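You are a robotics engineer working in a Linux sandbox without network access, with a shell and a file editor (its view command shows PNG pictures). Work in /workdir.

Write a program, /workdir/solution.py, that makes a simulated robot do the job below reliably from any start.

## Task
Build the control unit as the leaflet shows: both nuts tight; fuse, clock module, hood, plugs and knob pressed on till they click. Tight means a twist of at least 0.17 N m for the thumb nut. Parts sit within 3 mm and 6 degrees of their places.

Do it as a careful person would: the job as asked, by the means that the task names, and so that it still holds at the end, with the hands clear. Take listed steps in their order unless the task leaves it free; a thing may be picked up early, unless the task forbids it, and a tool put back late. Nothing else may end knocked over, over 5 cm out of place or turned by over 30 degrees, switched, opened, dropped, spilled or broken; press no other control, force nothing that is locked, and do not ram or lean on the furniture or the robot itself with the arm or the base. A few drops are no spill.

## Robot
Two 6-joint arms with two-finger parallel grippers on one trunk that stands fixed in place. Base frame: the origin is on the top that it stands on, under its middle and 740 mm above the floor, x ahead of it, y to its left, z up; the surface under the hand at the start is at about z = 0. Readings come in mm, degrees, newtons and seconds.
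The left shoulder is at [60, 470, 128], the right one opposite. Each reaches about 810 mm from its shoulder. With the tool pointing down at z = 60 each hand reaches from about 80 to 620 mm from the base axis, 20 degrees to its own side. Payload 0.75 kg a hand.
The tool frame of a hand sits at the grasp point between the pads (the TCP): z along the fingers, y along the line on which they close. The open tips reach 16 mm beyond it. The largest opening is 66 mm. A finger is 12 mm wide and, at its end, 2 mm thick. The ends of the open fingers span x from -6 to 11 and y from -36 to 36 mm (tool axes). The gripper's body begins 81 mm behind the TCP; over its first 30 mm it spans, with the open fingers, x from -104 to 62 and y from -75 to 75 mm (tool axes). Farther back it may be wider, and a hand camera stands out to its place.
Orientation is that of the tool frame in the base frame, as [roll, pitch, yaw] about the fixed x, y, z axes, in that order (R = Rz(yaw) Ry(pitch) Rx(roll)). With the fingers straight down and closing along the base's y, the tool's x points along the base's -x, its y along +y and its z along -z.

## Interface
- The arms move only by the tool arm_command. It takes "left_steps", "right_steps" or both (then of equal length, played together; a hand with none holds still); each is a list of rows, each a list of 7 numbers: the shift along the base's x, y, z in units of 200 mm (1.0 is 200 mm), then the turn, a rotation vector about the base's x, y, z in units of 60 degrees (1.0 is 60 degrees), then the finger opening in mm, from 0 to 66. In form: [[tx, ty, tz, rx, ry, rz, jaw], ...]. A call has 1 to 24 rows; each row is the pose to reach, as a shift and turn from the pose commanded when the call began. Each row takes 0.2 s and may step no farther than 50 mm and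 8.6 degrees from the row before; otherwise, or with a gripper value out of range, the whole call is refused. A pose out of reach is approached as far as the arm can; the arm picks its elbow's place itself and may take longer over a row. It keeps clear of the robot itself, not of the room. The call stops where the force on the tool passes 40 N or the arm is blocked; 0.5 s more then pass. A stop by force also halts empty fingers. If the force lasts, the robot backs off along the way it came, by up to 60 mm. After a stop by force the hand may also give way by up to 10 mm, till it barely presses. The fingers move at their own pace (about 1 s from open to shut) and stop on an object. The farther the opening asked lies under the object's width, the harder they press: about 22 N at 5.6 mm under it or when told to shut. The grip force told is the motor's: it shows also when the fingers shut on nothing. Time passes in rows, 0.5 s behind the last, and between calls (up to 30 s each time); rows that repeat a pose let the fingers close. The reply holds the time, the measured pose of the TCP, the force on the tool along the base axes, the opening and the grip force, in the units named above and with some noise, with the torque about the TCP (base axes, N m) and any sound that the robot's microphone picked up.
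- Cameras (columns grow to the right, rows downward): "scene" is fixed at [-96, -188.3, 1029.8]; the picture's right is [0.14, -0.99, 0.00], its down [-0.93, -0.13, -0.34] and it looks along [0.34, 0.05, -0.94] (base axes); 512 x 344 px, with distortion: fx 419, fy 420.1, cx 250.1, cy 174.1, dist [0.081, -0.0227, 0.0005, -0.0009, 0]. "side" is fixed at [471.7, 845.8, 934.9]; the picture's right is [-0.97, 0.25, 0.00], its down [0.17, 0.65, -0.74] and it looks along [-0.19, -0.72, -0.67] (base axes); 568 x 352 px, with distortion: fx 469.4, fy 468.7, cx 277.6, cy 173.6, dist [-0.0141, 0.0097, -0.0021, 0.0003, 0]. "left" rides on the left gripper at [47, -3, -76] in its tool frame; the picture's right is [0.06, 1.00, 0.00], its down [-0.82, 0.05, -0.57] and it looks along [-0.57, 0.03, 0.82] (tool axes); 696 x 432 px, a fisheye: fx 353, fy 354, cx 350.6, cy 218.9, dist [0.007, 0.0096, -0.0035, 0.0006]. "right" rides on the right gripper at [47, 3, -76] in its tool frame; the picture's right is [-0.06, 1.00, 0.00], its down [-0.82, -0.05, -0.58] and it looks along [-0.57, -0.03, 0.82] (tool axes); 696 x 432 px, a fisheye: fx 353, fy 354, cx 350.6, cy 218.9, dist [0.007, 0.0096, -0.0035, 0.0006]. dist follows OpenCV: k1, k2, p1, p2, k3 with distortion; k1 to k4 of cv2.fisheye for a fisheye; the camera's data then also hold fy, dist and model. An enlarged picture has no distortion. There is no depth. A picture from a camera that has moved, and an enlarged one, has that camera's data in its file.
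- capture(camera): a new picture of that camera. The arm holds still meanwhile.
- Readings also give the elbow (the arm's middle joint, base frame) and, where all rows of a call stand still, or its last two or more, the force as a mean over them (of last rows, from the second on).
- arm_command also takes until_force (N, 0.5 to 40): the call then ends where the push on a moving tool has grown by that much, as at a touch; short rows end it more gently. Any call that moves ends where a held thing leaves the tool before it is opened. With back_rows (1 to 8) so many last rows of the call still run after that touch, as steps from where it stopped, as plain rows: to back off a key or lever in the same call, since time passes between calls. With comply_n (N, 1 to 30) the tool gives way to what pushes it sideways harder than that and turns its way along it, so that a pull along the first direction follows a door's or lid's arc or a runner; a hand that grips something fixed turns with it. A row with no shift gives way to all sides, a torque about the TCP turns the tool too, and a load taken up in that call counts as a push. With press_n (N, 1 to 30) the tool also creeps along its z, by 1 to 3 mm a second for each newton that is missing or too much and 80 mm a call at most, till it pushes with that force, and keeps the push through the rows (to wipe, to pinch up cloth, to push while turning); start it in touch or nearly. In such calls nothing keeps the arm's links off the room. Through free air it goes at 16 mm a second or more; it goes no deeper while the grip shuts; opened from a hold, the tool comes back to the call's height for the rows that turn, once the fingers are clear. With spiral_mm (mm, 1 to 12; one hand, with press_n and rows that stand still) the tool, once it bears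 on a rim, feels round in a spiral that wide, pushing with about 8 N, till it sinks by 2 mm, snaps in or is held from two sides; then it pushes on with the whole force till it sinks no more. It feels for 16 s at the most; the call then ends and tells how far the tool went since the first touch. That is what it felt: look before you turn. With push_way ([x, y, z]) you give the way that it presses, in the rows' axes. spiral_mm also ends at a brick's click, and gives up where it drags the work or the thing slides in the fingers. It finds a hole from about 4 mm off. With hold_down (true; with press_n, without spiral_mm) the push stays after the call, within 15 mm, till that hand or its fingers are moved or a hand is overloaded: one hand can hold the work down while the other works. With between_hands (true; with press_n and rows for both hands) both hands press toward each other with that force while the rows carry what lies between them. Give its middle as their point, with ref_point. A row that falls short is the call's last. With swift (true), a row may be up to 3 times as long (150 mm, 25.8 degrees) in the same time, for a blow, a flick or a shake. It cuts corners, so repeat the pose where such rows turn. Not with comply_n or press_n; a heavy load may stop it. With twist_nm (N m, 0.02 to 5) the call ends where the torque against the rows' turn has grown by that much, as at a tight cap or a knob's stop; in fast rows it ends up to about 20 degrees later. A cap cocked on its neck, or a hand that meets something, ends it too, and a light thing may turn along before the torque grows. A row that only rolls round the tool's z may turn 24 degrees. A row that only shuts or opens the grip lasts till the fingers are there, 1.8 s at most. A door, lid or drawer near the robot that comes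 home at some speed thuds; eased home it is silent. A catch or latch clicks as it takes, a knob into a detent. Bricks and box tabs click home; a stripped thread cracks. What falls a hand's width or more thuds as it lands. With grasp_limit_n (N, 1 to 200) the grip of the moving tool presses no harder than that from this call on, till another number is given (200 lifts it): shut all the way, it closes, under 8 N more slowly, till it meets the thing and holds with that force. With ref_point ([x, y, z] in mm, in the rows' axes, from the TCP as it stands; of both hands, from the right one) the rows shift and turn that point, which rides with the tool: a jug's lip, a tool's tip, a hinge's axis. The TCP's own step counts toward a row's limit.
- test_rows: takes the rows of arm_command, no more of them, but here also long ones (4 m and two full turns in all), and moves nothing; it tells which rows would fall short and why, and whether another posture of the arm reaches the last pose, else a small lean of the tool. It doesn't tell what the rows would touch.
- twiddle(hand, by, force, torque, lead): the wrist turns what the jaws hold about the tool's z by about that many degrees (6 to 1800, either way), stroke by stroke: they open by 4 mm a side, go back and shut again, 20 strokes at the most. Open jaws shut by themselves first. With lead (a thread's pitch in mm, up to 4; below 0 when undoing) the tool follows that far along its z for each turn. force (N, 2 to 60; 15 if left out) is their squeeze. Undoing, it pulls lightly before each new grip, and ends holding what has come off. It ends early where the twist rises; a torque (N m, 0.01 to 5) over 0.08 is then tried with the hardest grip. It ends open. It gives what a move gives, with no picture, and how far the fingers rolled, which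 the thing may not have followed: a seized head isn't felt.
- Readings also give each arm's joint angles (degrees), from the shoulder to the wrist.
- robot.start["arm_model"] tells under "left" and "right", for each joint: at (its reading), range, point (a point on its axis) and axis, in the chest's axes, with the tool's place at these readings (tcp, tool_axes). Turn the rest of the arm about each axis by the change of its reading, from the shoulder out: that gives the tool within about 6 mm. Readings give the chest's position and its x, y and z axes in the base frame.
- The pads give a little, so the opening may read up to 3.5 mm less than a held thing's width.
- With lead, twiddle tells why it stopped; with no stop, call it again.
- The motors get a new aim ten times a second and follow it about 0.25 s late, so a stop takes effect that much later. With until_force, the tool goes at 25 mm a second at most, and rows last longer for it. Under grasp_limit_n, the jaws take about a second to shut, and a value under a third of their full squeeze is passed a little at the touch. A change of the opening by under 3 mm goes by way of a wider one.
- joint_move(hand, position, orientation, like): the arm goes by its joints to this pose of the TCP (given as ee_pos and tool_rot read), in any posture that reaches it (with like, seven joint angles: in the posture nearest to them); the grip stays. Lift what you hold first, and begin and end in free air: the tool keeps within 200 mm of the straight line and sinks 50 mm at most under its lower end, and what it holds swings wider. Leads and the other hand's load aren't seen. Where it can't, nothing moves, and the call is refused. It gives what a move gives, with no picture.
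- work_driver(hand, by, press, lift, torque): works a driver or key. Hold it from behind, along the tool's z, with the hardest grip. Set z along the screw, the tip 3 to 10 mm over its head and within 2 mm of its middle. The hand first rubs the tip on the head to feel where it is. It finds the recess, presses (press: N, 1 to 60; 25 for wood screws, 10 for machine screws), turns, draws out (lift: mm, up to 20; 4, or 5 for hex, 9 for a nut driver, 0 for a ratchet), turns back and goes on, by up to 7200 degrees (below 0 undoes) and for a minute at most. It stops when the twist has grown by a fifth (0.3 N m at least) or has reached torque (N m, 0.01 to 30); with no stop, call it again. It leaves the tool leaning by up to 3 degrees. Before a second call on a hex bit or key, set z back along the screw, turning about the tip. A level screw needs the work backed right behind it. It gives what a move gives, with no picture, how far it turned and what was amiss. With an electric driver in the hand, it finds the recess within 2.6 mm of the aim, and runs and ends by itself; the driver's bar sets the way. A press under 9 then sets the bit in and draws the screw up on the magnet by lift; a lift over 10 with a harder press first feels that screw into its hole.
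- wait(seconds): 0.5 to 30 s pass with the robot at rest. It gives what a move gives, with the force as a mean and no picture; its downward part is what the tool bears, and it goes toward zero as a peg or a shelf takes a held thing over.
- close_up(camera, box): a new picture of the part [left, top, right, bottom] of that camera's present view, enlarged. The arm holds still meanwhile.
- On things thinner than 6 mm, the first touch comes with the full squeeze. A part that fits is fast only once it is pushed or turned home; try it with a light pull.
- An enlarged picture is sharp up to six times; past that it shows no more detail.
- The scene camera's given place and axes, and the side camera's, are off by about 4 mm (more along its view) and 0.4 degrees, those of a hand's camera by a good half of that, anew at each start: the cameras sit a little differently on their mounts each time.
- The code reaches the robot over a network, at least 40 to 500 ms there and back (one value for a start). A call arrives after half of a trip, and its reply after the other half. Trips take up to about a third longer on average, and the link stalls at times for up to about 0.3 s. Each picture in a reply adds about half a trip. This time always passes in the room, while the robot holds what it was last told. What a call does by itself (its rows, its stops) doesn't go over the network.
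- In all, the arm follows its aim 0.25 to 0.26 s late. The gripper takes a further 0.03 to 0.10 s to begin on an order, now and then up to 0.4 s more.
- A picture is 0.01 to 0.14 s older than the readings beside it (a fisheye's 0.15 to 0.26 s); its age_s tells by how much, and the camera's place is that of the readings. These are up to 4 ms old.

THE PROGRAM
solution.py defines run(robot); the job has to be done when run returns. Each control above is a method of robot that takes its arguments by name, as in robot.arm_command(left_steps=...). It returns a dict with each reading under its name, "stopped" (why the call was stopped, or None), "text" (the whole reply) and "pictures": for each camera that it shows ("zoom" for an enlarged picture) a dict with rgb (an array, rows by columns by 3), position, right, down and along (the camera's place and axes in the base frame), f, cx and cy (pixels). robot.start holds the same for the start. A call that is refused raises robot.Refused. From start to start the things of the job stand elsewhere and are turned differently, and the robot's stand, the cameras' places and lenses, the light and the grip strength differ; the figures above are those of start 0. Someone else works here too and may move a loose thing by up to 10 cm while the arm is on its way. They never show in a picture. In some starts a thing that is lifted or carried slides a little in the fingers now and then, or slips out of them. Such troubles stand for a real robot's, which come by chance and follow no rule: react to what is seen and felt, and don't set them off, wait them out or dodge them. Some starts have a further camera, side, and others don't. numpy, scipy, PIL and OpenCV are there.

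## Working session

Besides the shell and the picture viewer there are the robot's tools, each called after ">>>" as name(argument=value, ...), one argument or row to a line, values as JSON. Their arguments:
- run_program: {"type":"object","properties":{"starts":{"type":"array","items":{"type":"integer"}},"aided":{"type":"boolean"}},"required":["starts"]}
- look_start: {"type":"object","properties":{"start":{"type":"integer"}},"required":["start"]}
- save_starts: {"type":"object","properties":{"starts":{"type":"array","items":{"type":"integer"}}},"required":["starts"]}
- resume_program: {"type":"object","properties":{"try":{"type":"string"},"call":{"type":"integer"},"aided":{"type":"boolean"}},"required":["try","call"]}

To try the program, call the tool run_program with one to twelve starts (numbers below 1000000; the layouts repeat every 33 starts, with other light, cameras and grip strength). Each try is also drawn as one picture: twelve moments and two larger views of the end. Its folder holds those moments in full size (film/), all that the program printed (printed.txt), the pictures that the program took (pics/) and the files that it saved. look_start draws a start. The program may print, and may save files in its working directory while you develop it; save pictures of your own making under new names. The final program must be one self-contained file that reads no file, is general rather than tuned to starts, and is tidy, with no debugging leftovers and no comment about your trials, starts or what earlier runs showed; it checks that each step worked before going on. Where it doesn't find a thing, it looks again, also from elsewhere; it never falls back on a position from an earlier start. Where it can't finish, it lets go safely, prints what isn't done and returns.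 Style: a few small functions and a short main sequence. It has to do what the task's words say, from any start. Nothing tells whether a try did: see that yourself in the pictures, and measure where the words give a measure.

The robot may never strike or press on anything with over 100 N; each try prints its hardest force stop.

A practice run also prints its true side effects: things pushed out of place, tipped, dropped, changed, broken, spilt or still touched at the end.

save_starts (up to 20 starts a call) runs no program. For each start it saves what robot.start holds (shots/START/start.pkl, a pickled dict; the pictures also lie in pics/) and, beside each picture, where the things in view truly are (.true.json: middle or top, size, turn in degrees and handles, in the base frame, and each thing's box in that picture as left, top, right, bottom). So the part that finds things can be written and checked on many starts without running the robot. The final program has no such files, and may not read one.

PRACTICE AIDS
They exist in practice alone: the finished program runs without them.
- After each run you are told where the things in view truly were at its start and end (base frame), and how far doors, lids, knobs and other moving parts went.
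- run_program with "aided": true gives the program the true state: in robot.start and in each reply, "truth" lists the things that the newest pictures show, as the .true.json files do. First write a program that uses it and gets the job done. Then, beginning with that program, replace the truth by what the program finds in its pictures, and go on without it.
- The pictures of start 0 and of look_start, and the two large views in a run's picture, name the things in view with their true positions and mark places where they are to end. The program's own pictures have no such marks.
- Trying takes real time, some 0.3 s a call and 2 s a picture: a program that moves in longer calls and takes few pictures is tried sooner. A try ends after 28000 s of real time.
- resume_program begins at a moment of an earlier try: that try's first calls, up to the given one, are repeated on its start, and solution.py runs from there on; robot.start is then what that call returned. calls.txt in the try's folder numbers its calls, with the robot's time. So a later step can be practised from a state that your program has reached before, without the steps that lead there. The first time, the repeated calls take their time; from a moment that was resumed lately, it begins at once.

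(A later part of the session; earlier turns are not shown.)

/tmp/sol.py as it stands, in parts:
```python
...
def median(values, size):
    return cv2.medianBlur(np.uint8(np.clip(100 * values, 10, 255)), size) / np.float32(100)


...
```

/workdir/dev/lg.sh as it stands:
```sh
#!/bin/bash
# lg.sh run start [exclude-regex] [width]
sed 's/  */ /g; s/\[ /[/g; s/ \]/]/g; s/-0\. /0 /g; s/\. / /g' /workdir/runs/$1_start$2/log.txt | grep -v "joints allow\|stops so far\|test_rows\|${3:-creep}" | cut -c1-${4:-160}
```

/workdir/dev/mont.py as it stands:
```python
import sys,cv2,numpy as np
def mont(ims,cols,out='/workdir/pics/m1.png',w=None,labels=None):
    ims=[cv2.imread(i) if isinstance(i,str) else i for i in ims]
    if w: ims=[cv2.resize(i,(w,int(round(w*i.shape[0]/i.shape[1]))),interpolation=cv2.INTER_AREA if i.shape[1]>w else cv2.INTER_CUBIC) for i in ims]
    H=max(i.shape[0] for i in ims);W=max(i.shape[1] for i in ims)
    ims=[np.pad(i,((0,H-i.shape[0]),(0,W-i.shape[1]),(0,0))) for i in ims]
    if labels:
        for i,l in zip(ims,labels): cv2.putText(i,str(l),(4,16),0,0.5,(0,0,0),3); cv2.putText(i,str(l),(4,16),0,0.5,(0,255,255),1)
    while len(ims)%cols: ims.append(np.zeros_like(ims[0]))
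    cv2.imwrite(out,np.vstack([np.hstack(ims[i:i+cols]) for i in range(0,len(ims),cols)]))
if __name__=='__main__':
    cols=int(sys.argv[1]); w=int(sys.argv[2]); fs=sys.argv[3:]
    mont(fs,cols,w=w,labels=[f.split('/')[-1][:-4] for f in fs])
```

View /workdir/pics/m1.png

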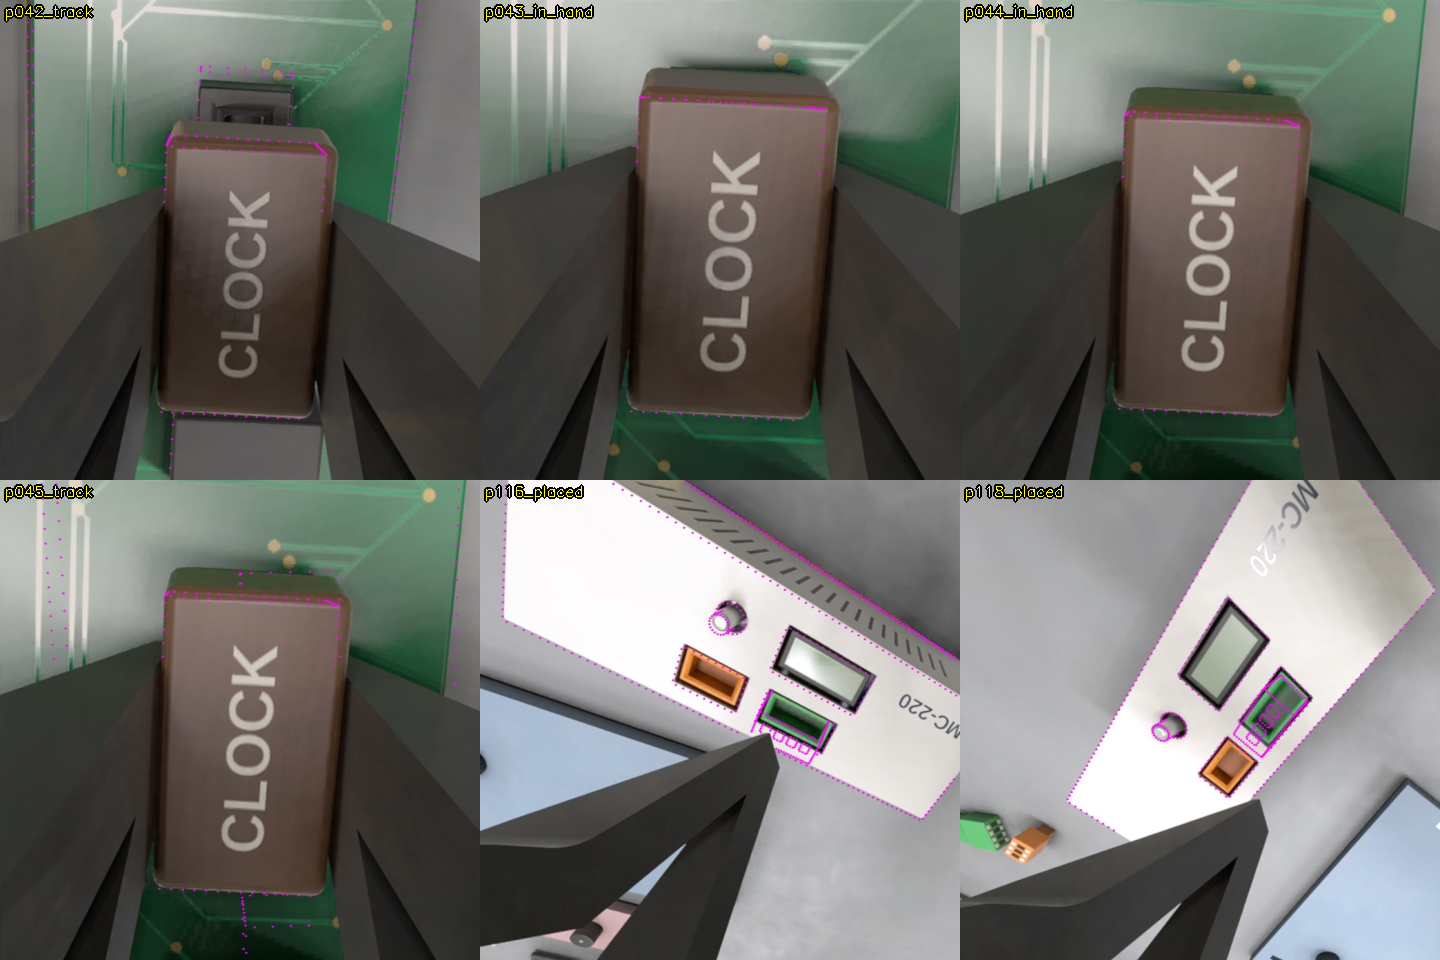

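```bash
cd /workdir && for s in 20 26 28 29; do echo == $s; dev/lg.sh 034 $s "creep\|bear" 150 | grep -B13 -A4 "TROUBLE.*unit is not"; done
```

```text
== 20
in hand [0.2 0.2 0.1 0.1 -2.7 0.1] 0.85 23.00 [p44]
track [0.4 -0.2 0 0 0 0.2] -0.23 1 0.67 0.67 [p45]
guide [0 0 0 0 0 -0.1] 0.67
 close in 0.88 [0.2 -0.9 1 0.3 0 0.3]
 close in 0.53 [0.2 0.2 0.9 0.2 0 0.8]
 ** heard: snap
home 0.52 [1.6, 4.7, 15.1]
checkpoint 6 call 484 clock 793.60
examine right [0.9 0.1 -2.2 0 -0.7 3.4] tilt 0.74 0.60 0.60 o 0.72 [0 0 1.8] [p46]
hover [-0.6 0.8 0 0 -0.1 0.] 0.84 tilt 0.04 [3.3 -0.7 24.5] [p47]
shut [-0.1 -0.4 -1.1 0.1 0 -0.1] 12.40 14
in hand [0.2 0.3 0.2 0.2 -0.2 0.] 0.70 12.40 [p48]
track [1 -5.2 0.1 0.1 -0.3 -0.2] -0.17 27 0.27 0.37 [p49]
TROUBLE spacer: the unit is not where it was 
down [0.2 -1 2.8 -0.1 0.1 0.7]
survey tray:0.48 foam:0.47 rack:0.50 hood:0.46 disp:0.41 nut:0.61 gree:0.59 spac:0.50 oran:0.44 knob:0.42 nut:0.32 spac:0.30
track [-0.2 -1.4 0 -0.1 0 -0.1] 0.05 27 0.55 0.59 [p50]
placed [-0.1 -1.1 3.7 0.5 1.3 -3.7] 0.27 0.16 [p51]
--
track [-0.3 0.8 0.9 -0.1 0.4 0.2] -0.50 1 0.68 0.68 [p110]
nut 330 [-0.1 -0.4 5.8 0.4 -0.3 0.] 0.65 [p111]
 grip [-0.4 -0.4 -0.4 0.5 -0.1 0.] 22.90 [0.1, 1.5, 4.5] -0.100
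 rolled 328.53 -1.24 [1.6, 3.1, 10.1] 0.050
track [2 0.4 0.4 0.2 -0.6 3.] -0.11 3 0.59 0.61 [p112]
nut 330 [-0.3 -0.3 3.7 0.1 0.3 0.] 0.72 [p113]
 grip [1.1 0.6 -1.5 -0.3 0 1.] 22.70 [2.3, 6.6, 1.3] -0.020
 rolled 329.09 -0.94 [2.9, 8.5, 3.9] 0.060
track [-1.7 -3.7 0 0 0.1 -3.6] -0.07 1 0.76 0.76 [p114]
nut 330 [-0.4 -0.2 2.8 0 0 0.] 0.81 [p115]
 grip [0.1 0.2 0.3 -0.7 0.2 -0.1] 22.70 [2.4, 3.7, 0.4] 0.050
 rolled 329.14 -0.96 [1.3, 4.5, -0.1] 0.080
track [-8.1 -4.9 0.1 0 -0.2 -5.4] 0.03 27 0.09 0.12 [p116]
TROUBLE nut: the unit is not where it was 
survey tray:0.49 foam:0.48 rack:0.51 hood:0.45 gree:0.59 oran:0.47 knob:0.43 nut:0.16
track [0.2 -0.4 -0.6 0 0.1 -0.1] -0.59 27 0.58 0.58 [p117]
placed [0 0.9 1.5 0.8 -0.6 -3.2] 0.67 0.39 [p118]
track [0.3 1.1 -0.2 0.1 0.1 0.] -0.81 1 0.74 0.74 [p119]
== 26
home 0.17 [-6.4, -7.7, 15.1]
checkpoint 2 call 160 clock 258.90
examine left [0.4 0.1 -2.2 2 -5.7 0.3] tilt 92.20 0.47 0.62 o 0.74 [0 0 1.8] [p14]
hover [-1.1 -0.3 0 0 0 0.] 0.64 tilt 35.04 [0 11 17.2] [p15]
shut [-0.5 0 0.9 -0.2 -0.2 -0.6] 12.50 14
in hand [-1 0.3 0.4 0.1 0.5 0.1] 0.81 12.50 [p16]
track [-2.2 -1.4 0 0.1 -0.3 -0.3] -0.45 1 0.64 0.64 [p17]
guide [0 0 0 0 0 -0.] 0.45
 close in 0.66 [0.1 -0.7 2.5 0.3 -0.3 0.1]
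in hand [0 0 -0.1 0.1 0.2 0.1] 0.84 12.50 [p18]
probe [-0.1 -0.3 45.3 0.2 0 0.7] [10.1 10.1] [-0.5, 2.1, 2.2]
home -0.42 [0.7, 0.7, 2.4]
track [-0.6 1.8 -0.2 -0.1 -0.1 -0.3] -0.63 27 0.31 0.35 [p19]
TROUBLE spacer: the unit is not where it was 
survey tray:0.39 foam:0.40 rack:0.55 hood:0.53 logi:0.55 disp:0.39 spac:0.51 nut:0.48 spac:0.47 spac:0.47 nut:0.45 cloc:0.42 gree:0.36 oran:0.35 knob:
track [0.9 -0.1 -1.8 -0.1 0 -0.3] -1.84 27 0.50 0.50 [p20]
placed [0.3 0.5 -0.3 0.8 -0.3 4.2] 0.57 0.49 [p21]
checkpoint 3 call 271 clock 466.00
--
track [0.1 -1.3 1 -0.2 0 0.9] -0.74 1 0.74 0.74 [p73]
nut 330 [0 -0.5 4.4 0.1 0.2 0.] 0.87 [p74]
 grip [1.6 1.3 -0.6 -0.5 0.2 -0.4] 22.70 [0.2, -1.1, 2.5] 0.070
 rolled 329.47 -1.83 [1.9, 3.1, 7.0] 0.070
track [-0.2 1.2 0.2 0 0 -0.6] -0.58 1 0.60 0.60 [p75]
nut 330 [0.2 -1.2 3.8 0.3 0.1 -0.] 0.79 [p76]
 grip [1.6 2.1 -1.8 0.1 0 0.9] 22.30 [0.2, -1.3, 4.0] -0.120
 rolled 329.48 -1.15 [3.1, 3.7, 7.5] 0.100
track [2.5 1.5 -0.3 0 -0.2 4.2] -0.89 11 0.58 0.61 [p77]
nut 330 [0.4 -0.8 2.3 0 0.5 0.] 0.86 [p78]
 grip [-0.6 -0.4 -0.1 -1 0.7 0.3] 22.90 [-1.7, -3.7, 0.2] 0.110
 rolled 329.10 -0.66 [-0.6, 2.4, 7.0] 0.080
track [-12 0.1 1 0.1 0 4.6] 0.06 27 0.15 0.19 [p79]
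TROUBLE nut: the unit is not where it was 
survey tray:0.38 foam:0.41 rack:0.52 hood:0.54 nut:0.48 oran:0.40 gree:0.36 knob:0.32 nut:0.21
track [0.5 0.1 -0.9 0 0.4 -0.1] -0.87 1 0.65 0.65 [p80]
placed [-0.1 -0.5 1.6 -0.6 -0.8 -3.3] 0.72 0.60 [p81]
track [0 0 0.2 0 0 0.3] -0.65 1 0.80 0.80 [p82]
== 28
home -0.95 [-1.2, -0.5, 14.3]
checkpoint 12 call 987 clock 1952.50
examine left [0.8 0.3 0.6 -7.4 -7.6 1.1] tilt 89.99 0.68 0.65 o 0.70 [0 0 1.1] [p119]
hover [2 -2.6 0.1 -0.2 -0.1 0.5] 0.74 tilt 55.02 [0 10.1 26.2] [p120]
shut [-1.2 -2.7 1.1 -1 0.1 0.9] 23.00 23.60
in hand [0.6 0.2 0.3 0.3 2.9 0.5] 0.91 23.00 [p121]
track [-0.4 0 -0.2 0 -0.1 0.4] -0.43 1 0.84 0.84 [p122]
guide [0.3 0 0 0 0 0.2] 0.72
 close in 0.56 [-0.1 0 0.3 0.2 0.2 -0.9]
in hand [-0.4 0.1 0.7 0.1 -0.1 0.1] 0.93 23.00 [p123]
probe [-0.4 -1.1 5.1 -0.2 0.1 -0.9] [5.1 5.2] [-0.7, -0.3, 5.1]
home -1.43 [-3.4, 7.1, 29.6]
track [-2 10.4 0.4 -0.1 0.1 -5.9] -0.04 27 0.19 0.23 [p124]
TROUBLE green plug: the unit is not where it was 
survey tray:0.31 foam:0.49 rack:0.46 oran:0.51 knob:0.41
track [0.2 -0.1 -0.3 -0.1 0.1 -0.2] -0.32 1 0.65 0.65 [p125]
placed [0.4 1.9 3.6 6.1 -1.3 0.3] 0.76 0.64 [p126]
 close in 0.66 [0.5 -0.2 0.9 -0.5 0.2 -0.4]
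== 29
probe [0.7 -0.1 5.2 -0.5 0 0.2] [3 2.9] [2.1, -2.2, 9.0]
home 5.25 [2.1, -2.2, 9.0]
track [0 0.4 0 0.1 0 -0.2] 0.73 1 0.68 0.68 [p89]
placed [-0.1 0 4.9 0.8 0.1 2.9] 0.69 0.56 [p90]
track [0.3 -0.7 -2.4 0.1 -0.2 -0.2] -1.63 1 0.73 0.73 [p91]
nut 330 [-0.3 -0.2 5.4 0.3 -0.4 0.] 0.69 [p92]
 grip [-0.8 -0.2 -0.3 0.7 -0.6 0.3] 22.70 [1.5, 4.9, 3.3] -0.020
 rolled 329.07 -1.34 [0.5, 2.0, 7.7] 0.080
track [-4.8 -1.3 0.5 -0.1 -0.2 -2.7] -1.12 1 0.63 0.63 [p93]
nut 330 [-0.6 -0.1 4.3 0 -0.2 -0.] 0.63 [p94]
 grip [-0.4 0.2 -0.6 -0.7 0.2 -0.2] 22.90 [4.9, 9.6, 0.7] 0.010
 rolled 329.81 1.62 [0.9, 3.3, 3.2] 0.100
track [-6 12.4 1 0 -0.1 1.2] -0.16 27 0.08 0.17 [p95]
TROUBLE nut: the unit is not where it was 
survey tray:0.41 foam:0.43 rack:0.43 hood:0.47 oran:0.46 gree:0.42 knob:0.36 nut:0.20
track [-0.9 -0.3 -1 0 0 -0.3] -1.00 1 0.65 0.65 [p96]
placed [-0.2 0.4 3.2 -1 -0.2 4.7] 0.73 0.42 [p97]
track [1.1 -0.6 0.5 0.1 0 0.1] -0.52 1 0.73 0.73 [p98]
```

```bash
cd /workdir && cat > /tmp/t.py <<'E'
import glob,re,numpy as np
rows=[]
for f in sorted(glob.glob('runs/0[23][384]_start*/log.txt')):
    if not f[5:8] in('023','028','034'): continue
    L=[l for l in open(f) if not l.startswith('  ')]
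    for i,l in enumerate(L):
        if l.startswith((' rolled',' crept')):
            g=[x for x in L[i-3:i] if x.startswith(' grip')][0]; n=[x for x in L[i-4:i] if x.startswith('nut')][0]
            t=[x for x in L[i+1:i+4] if x.startswith('track')]
            if not t: continue
            num=lambda s:np.array(re.findall(r'-?\d+\.?\d*',s),float)
            r,g,t,n=num(l),num(g),num(t[0]),num(n)
            rows.append((l.startswith(' crept'),g[9],r[4],r[1],np.hypot(t[0],t[1]),t[5],t[-2],n[3],r[0],int(f.split('start')[1].split('/')[0])))
R=np.array(rows); np.set_printoptions(precision=1,suppress=True,linewidth=200)
A=R[R[:,0]==0]
for lo,hi in((-9,2),(2,4),(4,6),(6,8),(8,10),(10,30)):
    m=(A[:,2]>=lo)&(A[:,2]<hi); print('end load',lo,hi,m.sum(),'turn med/mean',np.median(abs(A[m,5])).round(1),A[m,5].mean().round(1),'shift',np.median(A[m,4]).round(1),'lost',(A[m,6]<.3).sum(),'dz',A[m,3].mean().round(1))
for lo,hi in((-9,0),(0,1.5),(1.5,3),(3,5),(5,30)):
    m=(A[:,1]>=lo)&(A[:,1]<hi); print('grip load',lo,hi,m.sum(),'turn med/mean',np.median(abs(A[m,5])).round(1),A[m,5].mean().round(1),'shift',np.median(A[m,4]).round(1),'lost',(A[m,6]<.3).sum(),'dz',A[m,3].mean().round(1))
A=R[R[:,0]==1]; print('pressed',len(A),np.median(abs(A[:,5])),A[:,5].mean(),np.median(A[:,4]),A[:,3].mean(),np.sort(A[:,5]))
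A=R[R[:,0]==0]; print(np.sort(A[:,5])[:30],np.sort(A[:,5])[-10:])
E
python3 /tmp/t.py; dev/lg.sh 034 21 "creep" 120 | sed -n '/checkpoint 9/,/checkpoint 10/p' | tail -52
```

```text
end load -9 2 11 turn med/mean 3.0 -2.4 shift 4.5 lost 1 dz -0.4
end load 2 4 27 turn med/mean 0.6 -1.0 shift 1.3 lost 1 dz -0.8
end load 4 6 57 turn med/mean 0.4 -0.7 shift 0.9 lost 1 dz -1.0
end load 6 8 93 turn med/mean 0.6 -0.9 shift 0.9 lost 1 dz -1.1
end load 8 10 55 turn med/mean 0.3 0.2 shift 0.7 lost 0 dz -1.4
end load 10 30 13 turn med/mean 0.6 0.1 shift 2.0 lost 0 dz -1.3
grip load -9 0 15 turn med/mean 4.0 -2.9 shift 3.5 lost 0 dz -0.4
grip load 0 1.5 38 turn med/mean 3.2 -2.3 shift 4.4 lost 4 dz -0.6
grip load 1.5 3 46 turn med/mean 0.4 -1.0 shift 0.9 lost 0 dz -1.1
grip load 3 5 107 turn med/mean 0.3 -0.1 shift 0.7 lost 0 dz -1.2
grip load 5 30 50 turn med/mean 0.4 0.3 shift 0.7 lost 0 dz -1.3
pressed 84 0.4 -0.119047619047619 0.9326762794674746 -1.7636904761904764 [-4.4 -4.1 -2.7 -1.9 -1.5 -1.4 -1.4 -1.2 -1.2 -1.  -0.9 -0.8 -0.8 -0.8 -0.6 -0.5 -0.5 -0.5 -0.5 -0.5 -0.5 -0.5 -0.4 -0.4 -0.4 -0.4 -0.4 -0.4 -0.4 -0.3 -0.3 -0.2 -0.2 -0.2 -0.2 -0.1 -0.1 -0.1 -0.1
 -0.1  0.   0.  -0.  -0.  -0.  -0.   0.1  0.1  0.1  0.1  0.1  0.1  0.1  0.1  0.1  0.2  0.2  0.2  0.2  0.2  0.2  0.2  0.2  0.3  0.4  0.4  0.4  0.4  0.4  0.5  0.5  0.5  0.5  0.7  0.8  0.8  0.9  0.9
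  0.9  1.   1.6  2.1  2.2  4.2]
[-8.7 -8.4 -8.2 -8.  -6.5 -6.4 -6.3 -5.6 -5.6 -5.5 -5.4 -5.4 -4.9 -4.7 -4.6 -4.6 -4.2 -4.2 -4.2 -4.1 -4.  -4.  -4.  -3.8 -3.6 -3.4 -3.4 -3.4 -3.3 -3.3] [2.9 3.  3.3 3.4 4.2 4.3 4.5 4.6 4.9 5.4]
nut 330 [-0.1 -0.3 0.2 0.1 -0.1 0.] 0.78 [p84]
 bear 2.14 [3.4, -4.7, 1.5] [-0.1 -0.7]
 bear 0.45 [0.9, -0.3, 1.5] [0.1 -0.2]
 grip [0.2 -1.2 0.4 0.6 0.3 1.] 22.40 [0.1, 2.8, -0.5] -0.100
 bear 3.00 [1.2, -0.7, 5.2] [0 -0.1]
 bear 2.92 [3.2, -3.5, 7.5] [0 -0.]
 bear 2.93 [-1.4, 2.1, 6.3] [0 0.]
 bear 2.94 [0.1, 1.9, 9.7] [0 -0.1]
 bear 2.85 [2.8, -1.0, 13.8] [0 0.]
 bear 2.84 [0.4, 3.1, 12.7] [0.1 -0.1]
 bear 2.77 [1.0, -0.5, 17.8] [0 -0.1]
 pressed -0.23 [1.0, -0.5, 17.8] -0.110
 crept 313.85 -2.17 [2.1, -2.5, 16.3] 0.090
track [-0.5 -1.8 -0.4 -0.1 0 -0.2] -0.71 1 0.70 0.70 [p85]
nut 330 [0 -0.4 -0.3 0.3 0 -0.] 0.75 [p86]
 bear 1.63 [4.0, -5.0, 0.9] [0 -1.4]
 bear 1.14 [2.3, -4.7, 1.7] [0.1 -0.5]
 bear 0.14 [3.6, -4.0, 0.5] [-0.2 0.3]
 grip [0.3 -0.2 0.1 0.6 0.3 1.2] 22.90 [-2.1, 2.6, 0.6] -0.040
 bear 2.90 [1.6, -1.4, 3.0] [-0.1 -0.]
 bear 2.92 [0.7, -1.5, 8.1] [0.1 -0.2]
 bear 2.92 [2.4, -4.5, 8.7] [0 0.]
 bear 2.92 [2.7, -2.2, 10.9] [0 -0.1]
 bear 2.83 [1.4, 0.8, 11.4] [0 0.1]
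 bear 2.83 [1.2, -1.6, 13.7] [0 -0.1]
 bear 2.84 [-2.8, 5.8, 14.4] [0.1 -0.1]
 pressed -0.16 [-2.8, 5.8, 14.4] -0.090
 crept 313.64 -4.22 [-1.3, 1.4, 12.4] 0.180
track [-0.3 -0.1 0 0 0 -0.5] -0.73 1 0.72 0.72 [p87]
nut 330 [0 -0.4 -0.7 0.4 -0.1 0.] 0.77 [p88]
 bear 3.16 [0.1, -1.2, 1.2] [0.9 -1.5]
 bear 2.18 [1.8, -1.7, 2.2] [0 -0.5]
 bear 0.09 [2.0, -1.4, 0.9] [0.1 -0.1]
 grip [0.7 -2.2 -0.3 0.3 0.1 0.] 22.70 [1.5, -1.2, 4.7] 0.030
 bear 3.00 [2.6, -3.5, 8.9] [0.1 -0.1]
 bear 2.91 [3.1, -5.5, 9.5] [0 0.]
 bear 2.90 [-0.1, 0.3, 9.4] [0 -0.]
 bear 2.90 [1.3, -1.4, 13.7] [0 0.]
 bear 2.90 [0.3, -1.3, 16.1] [0 -0.1]
 pressed -0.10 [0.3, -1.3, 16.1] 0.030
 ** stopped in row 3 (left hand): the torque grew by the amount asked; the commanded pose is now the measured one
 crept 10.42 -1.20 [-2.2, 2.1, -0.8] -0.300
 bear 3.33 [1.6, -2.6, 7.6] [0.9 -4.4]
 bear 3.24 [0.8, -0.9, 5.7] [0.1 0.1]
 bear 3.14 [2.0, -2.0, 8.8] [0.1 -0.]
 bear 2.75 [1.0, -1.0, 11.8] [0.2 1.]
 bear 2.46 [0.3, -0.9, 12.3] [0.1 0.3]
 bear 2.06 [-1.0, 2.1, 14.3] [-0.2 1.]
 tighten 11.80 -1.86 [0.1, -0.8, 13.3] 0.220
 tighten 14.84 -2.45 [-4.1, 4.2, 9.6] 0.270
 tighten 17.52 -2.75 [-4.2, 3.5, 10.7] 0.370
checkpoint 10 call 710 clock 1191.50
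```

```bash
cd /workdir && python3 dev/mont.py 3 480 runs/034_start20/p0{49,50}*.jpg runs/034_start26/p0{19,20}*.jpg runs/034_start28/p12[36]*.jpg; dev/lg.sh 034 20 "creep\|bear" 150 | grep -A22 "p51" ; dev/lg.sh 034 28 "creep" 150 | grep -A14 "p123"; dev/lg.sh 034 27 "creep\|bear" 170 | grep -B4 -A14 "no way"
```

```text
placed [-0.1 -1.1 3.7 0.5 1.3 -3.7] 0.27 0.16 [p51]
examine right [-0.8 0.3 -0.7 0.3 0 -1.4] tilt 0.27 0.67 0.66 o 0.73 [0 0 0.7] [p52]
hover [0 0.9 0 0.1 0 0.] 0.87 tilt 0.02 [0.5 3.4 24.5] [p53]
shut [0.6 -1.3 -1.2 -0.2 -0.1 0.8] 12.70 14
in hand [0.4 0.2 -0.4 0.2 0.1 0.] 0.74 12.70 [p54]
track [0.6 0.1 -0.3 0 -0.2 -0.1] -0.25 27 0.54 0.57 [p55]
guide [0 -0.1 0 0 0 0.1] 0.54
 close in 0.37 [0.2 -0.1 -0.9 -0.1 0.1 0.8]
in hand [0.1 0 -0.1 0 0 -0.] 0.71 12.70 [p56]
probe [0.2 1.5 26.3 0.3 0 0.8] [5.5 5.5] [0.3, 2.8, 3.1]
home -0.31 [1.0, 2.9, 2.3]
track [-0.1 0.9 -0.3 0.1 0.1 0.2] -0.55 1 0.75 0.75 [p57]
placed [0.2 0.9 -0.2 0.1 0.1 -3.1] 0.67 0.63 [p58]
checkpoint 7 call 613 clock 1006.30
examine left [-4.5 -6.4 -5.5 -19.7 -20.8 77.2] tilt 75.47 0.15 0.21 o 0.37 [0 0 2.6] [p59]
TROUBLE spacer: the spacer is not where it was 
survey tray:0.49 foam:0.47 rack:0.50 hood:0.48 disp:0.41 gree:0.61 nut:0.59 oran:0.47 knob:0.41 nut:0.33 spac:0.59
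track [0.5 0.7 -0.3 0.1 -0.1 0.] -0.35 1 0.74 0.74 [p60]
placed [0 0.1 -4.7 -6.9 0.8 -0.] 0.20 0.15 [p61]
examine left [-0.1 -0.9 -1.8 -0.4 0.2 -1.4] tilt 0.48 0.66 0.66 o 0.74 [0 0 1.5] [p62]
hover [-0.1 -1.7 0 0 0 -0.] 0.04 tilt 0.08 [-3.3 -0.6 24.5] [p63]
TROUBLE spacer: the spacer is not where it was 
survey tray:0.50 foam:0.52 rack:0.49 hood:0.49 disp:0.41 nut:0.61 spac:0.54 gree:0.54 oran:0.46 knob:0.42 nut:0.39
in hand [-0.4 0.1 0.7 0.1 -0.1 0.1] 0.93 23.00 [p123]
probe [-0.4 -1.1 5.1 -0.2 0.1 -0.9] [5.1 5.2] [-0.7, -0.3, 5.1]
 bear 9.55 [-0.1, 0.6, 4.5] [0.1 1.5]
 bear 7.48 [-0.9, 5.5, 12.7] [0.8 -2.2]
 bear 5.66 [1.5, -3.9, 10.5] [-0.7 3.4]
 bear 5.05 [-0.6, -0.2, 11.5] [0.1 -2.2]
 bear 4.81 [-1.7, 0.5, 18.8] [0 -0.4]
 bear 4.74 [-0.8, -0.6, 16.8] [0 0.3]
 bear 4.57 [-3.4, 7.1, 29.6] [0.1 -0.2]
home -1.43 [-3.4, 7.1, 29.6]
track [-2 10.4 0.4 -0.1 0.1 -5.9] -0.04 27 0.19 0.23 [p124]
TROUBLE green plug: the unit is not where it was 
survey tray:0.31 foam:0.49 rack:0.46 oran:0.51 knob:0.41
track [0.2 -0.1 -0.3 -0.1 0.1 -0.2] -0.32 1 0.65 0.65 [p125]
placed [0.4 1.9 3.6 6.1 -1.3 0.3] 0.76 0.64 [p126]
 tighten 212.71 -1.60 [-0.6, -4.7, 12.1] 0.290
 tighten 215.86 -1.70 [-1.0, -0.3, 13.2] 0.320
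checkpoint 11 call 852 clock 1810.20
examine right [0.2 -0.2 0.4 -0.2 0.2 -0.1] tilt 0.21 0.73 o 0.75 [0 0 0.] [p105]
TROUBLE hood: there is no way to grasp the hood 
survey tray:0.43 foam:0.52 rack:0.53 hood:0.64 oran:0.63 gree:0.56 knob:0.44
track [1.1 2.2 -0.2 -0.2 -0.2 -0.3] -0.14 2 0.26 0.61 [p106]
placed [-1.5 4.9 -5.1 2.4 2.8 0.2] 0.24 0.12 [p107]
examine right [0.3 0.5 0.1 -0.2 0.2 -0.1] tilt 0.24 0.82 o 0.84 [0 0 0.] [p108]
hover [0.1 -0.1 0 0 0 0.] 0.86 tilt 25.24 [32.5 0 72.1] [p109]
shut [0.2 -0.3 0.5 -0.2 -0.1 0.2] 57.30 58
in hand [-0.4 0.6 -0.1 -0.3 0 -0.1] 0.89 57.30 [p110]
track [0.1 -1.1 -0.3 0.3 0.1 0.] -0.46 1 0.77 0.77 [p111]
guide [0.1 -0.1 0 0 0 0.1] 0.71
 close in 1.09 [-1.3 -0.2 0.5 -0.5 -0.5 -0.]
 close in 1.03 [-0.6 0.5 -1.1 0.3 -0.1 0.]
 close in 1.81 [-0.8 -1.4 -3.1 0 0 0.1]
 close in 0.46 [-0.6 -0.5 -0.1 0.2 -0.3 -0.1]
in hand [0 0.1 0 -0.2 -0.1 -0.1] 0.87 57.30 [p112]
```

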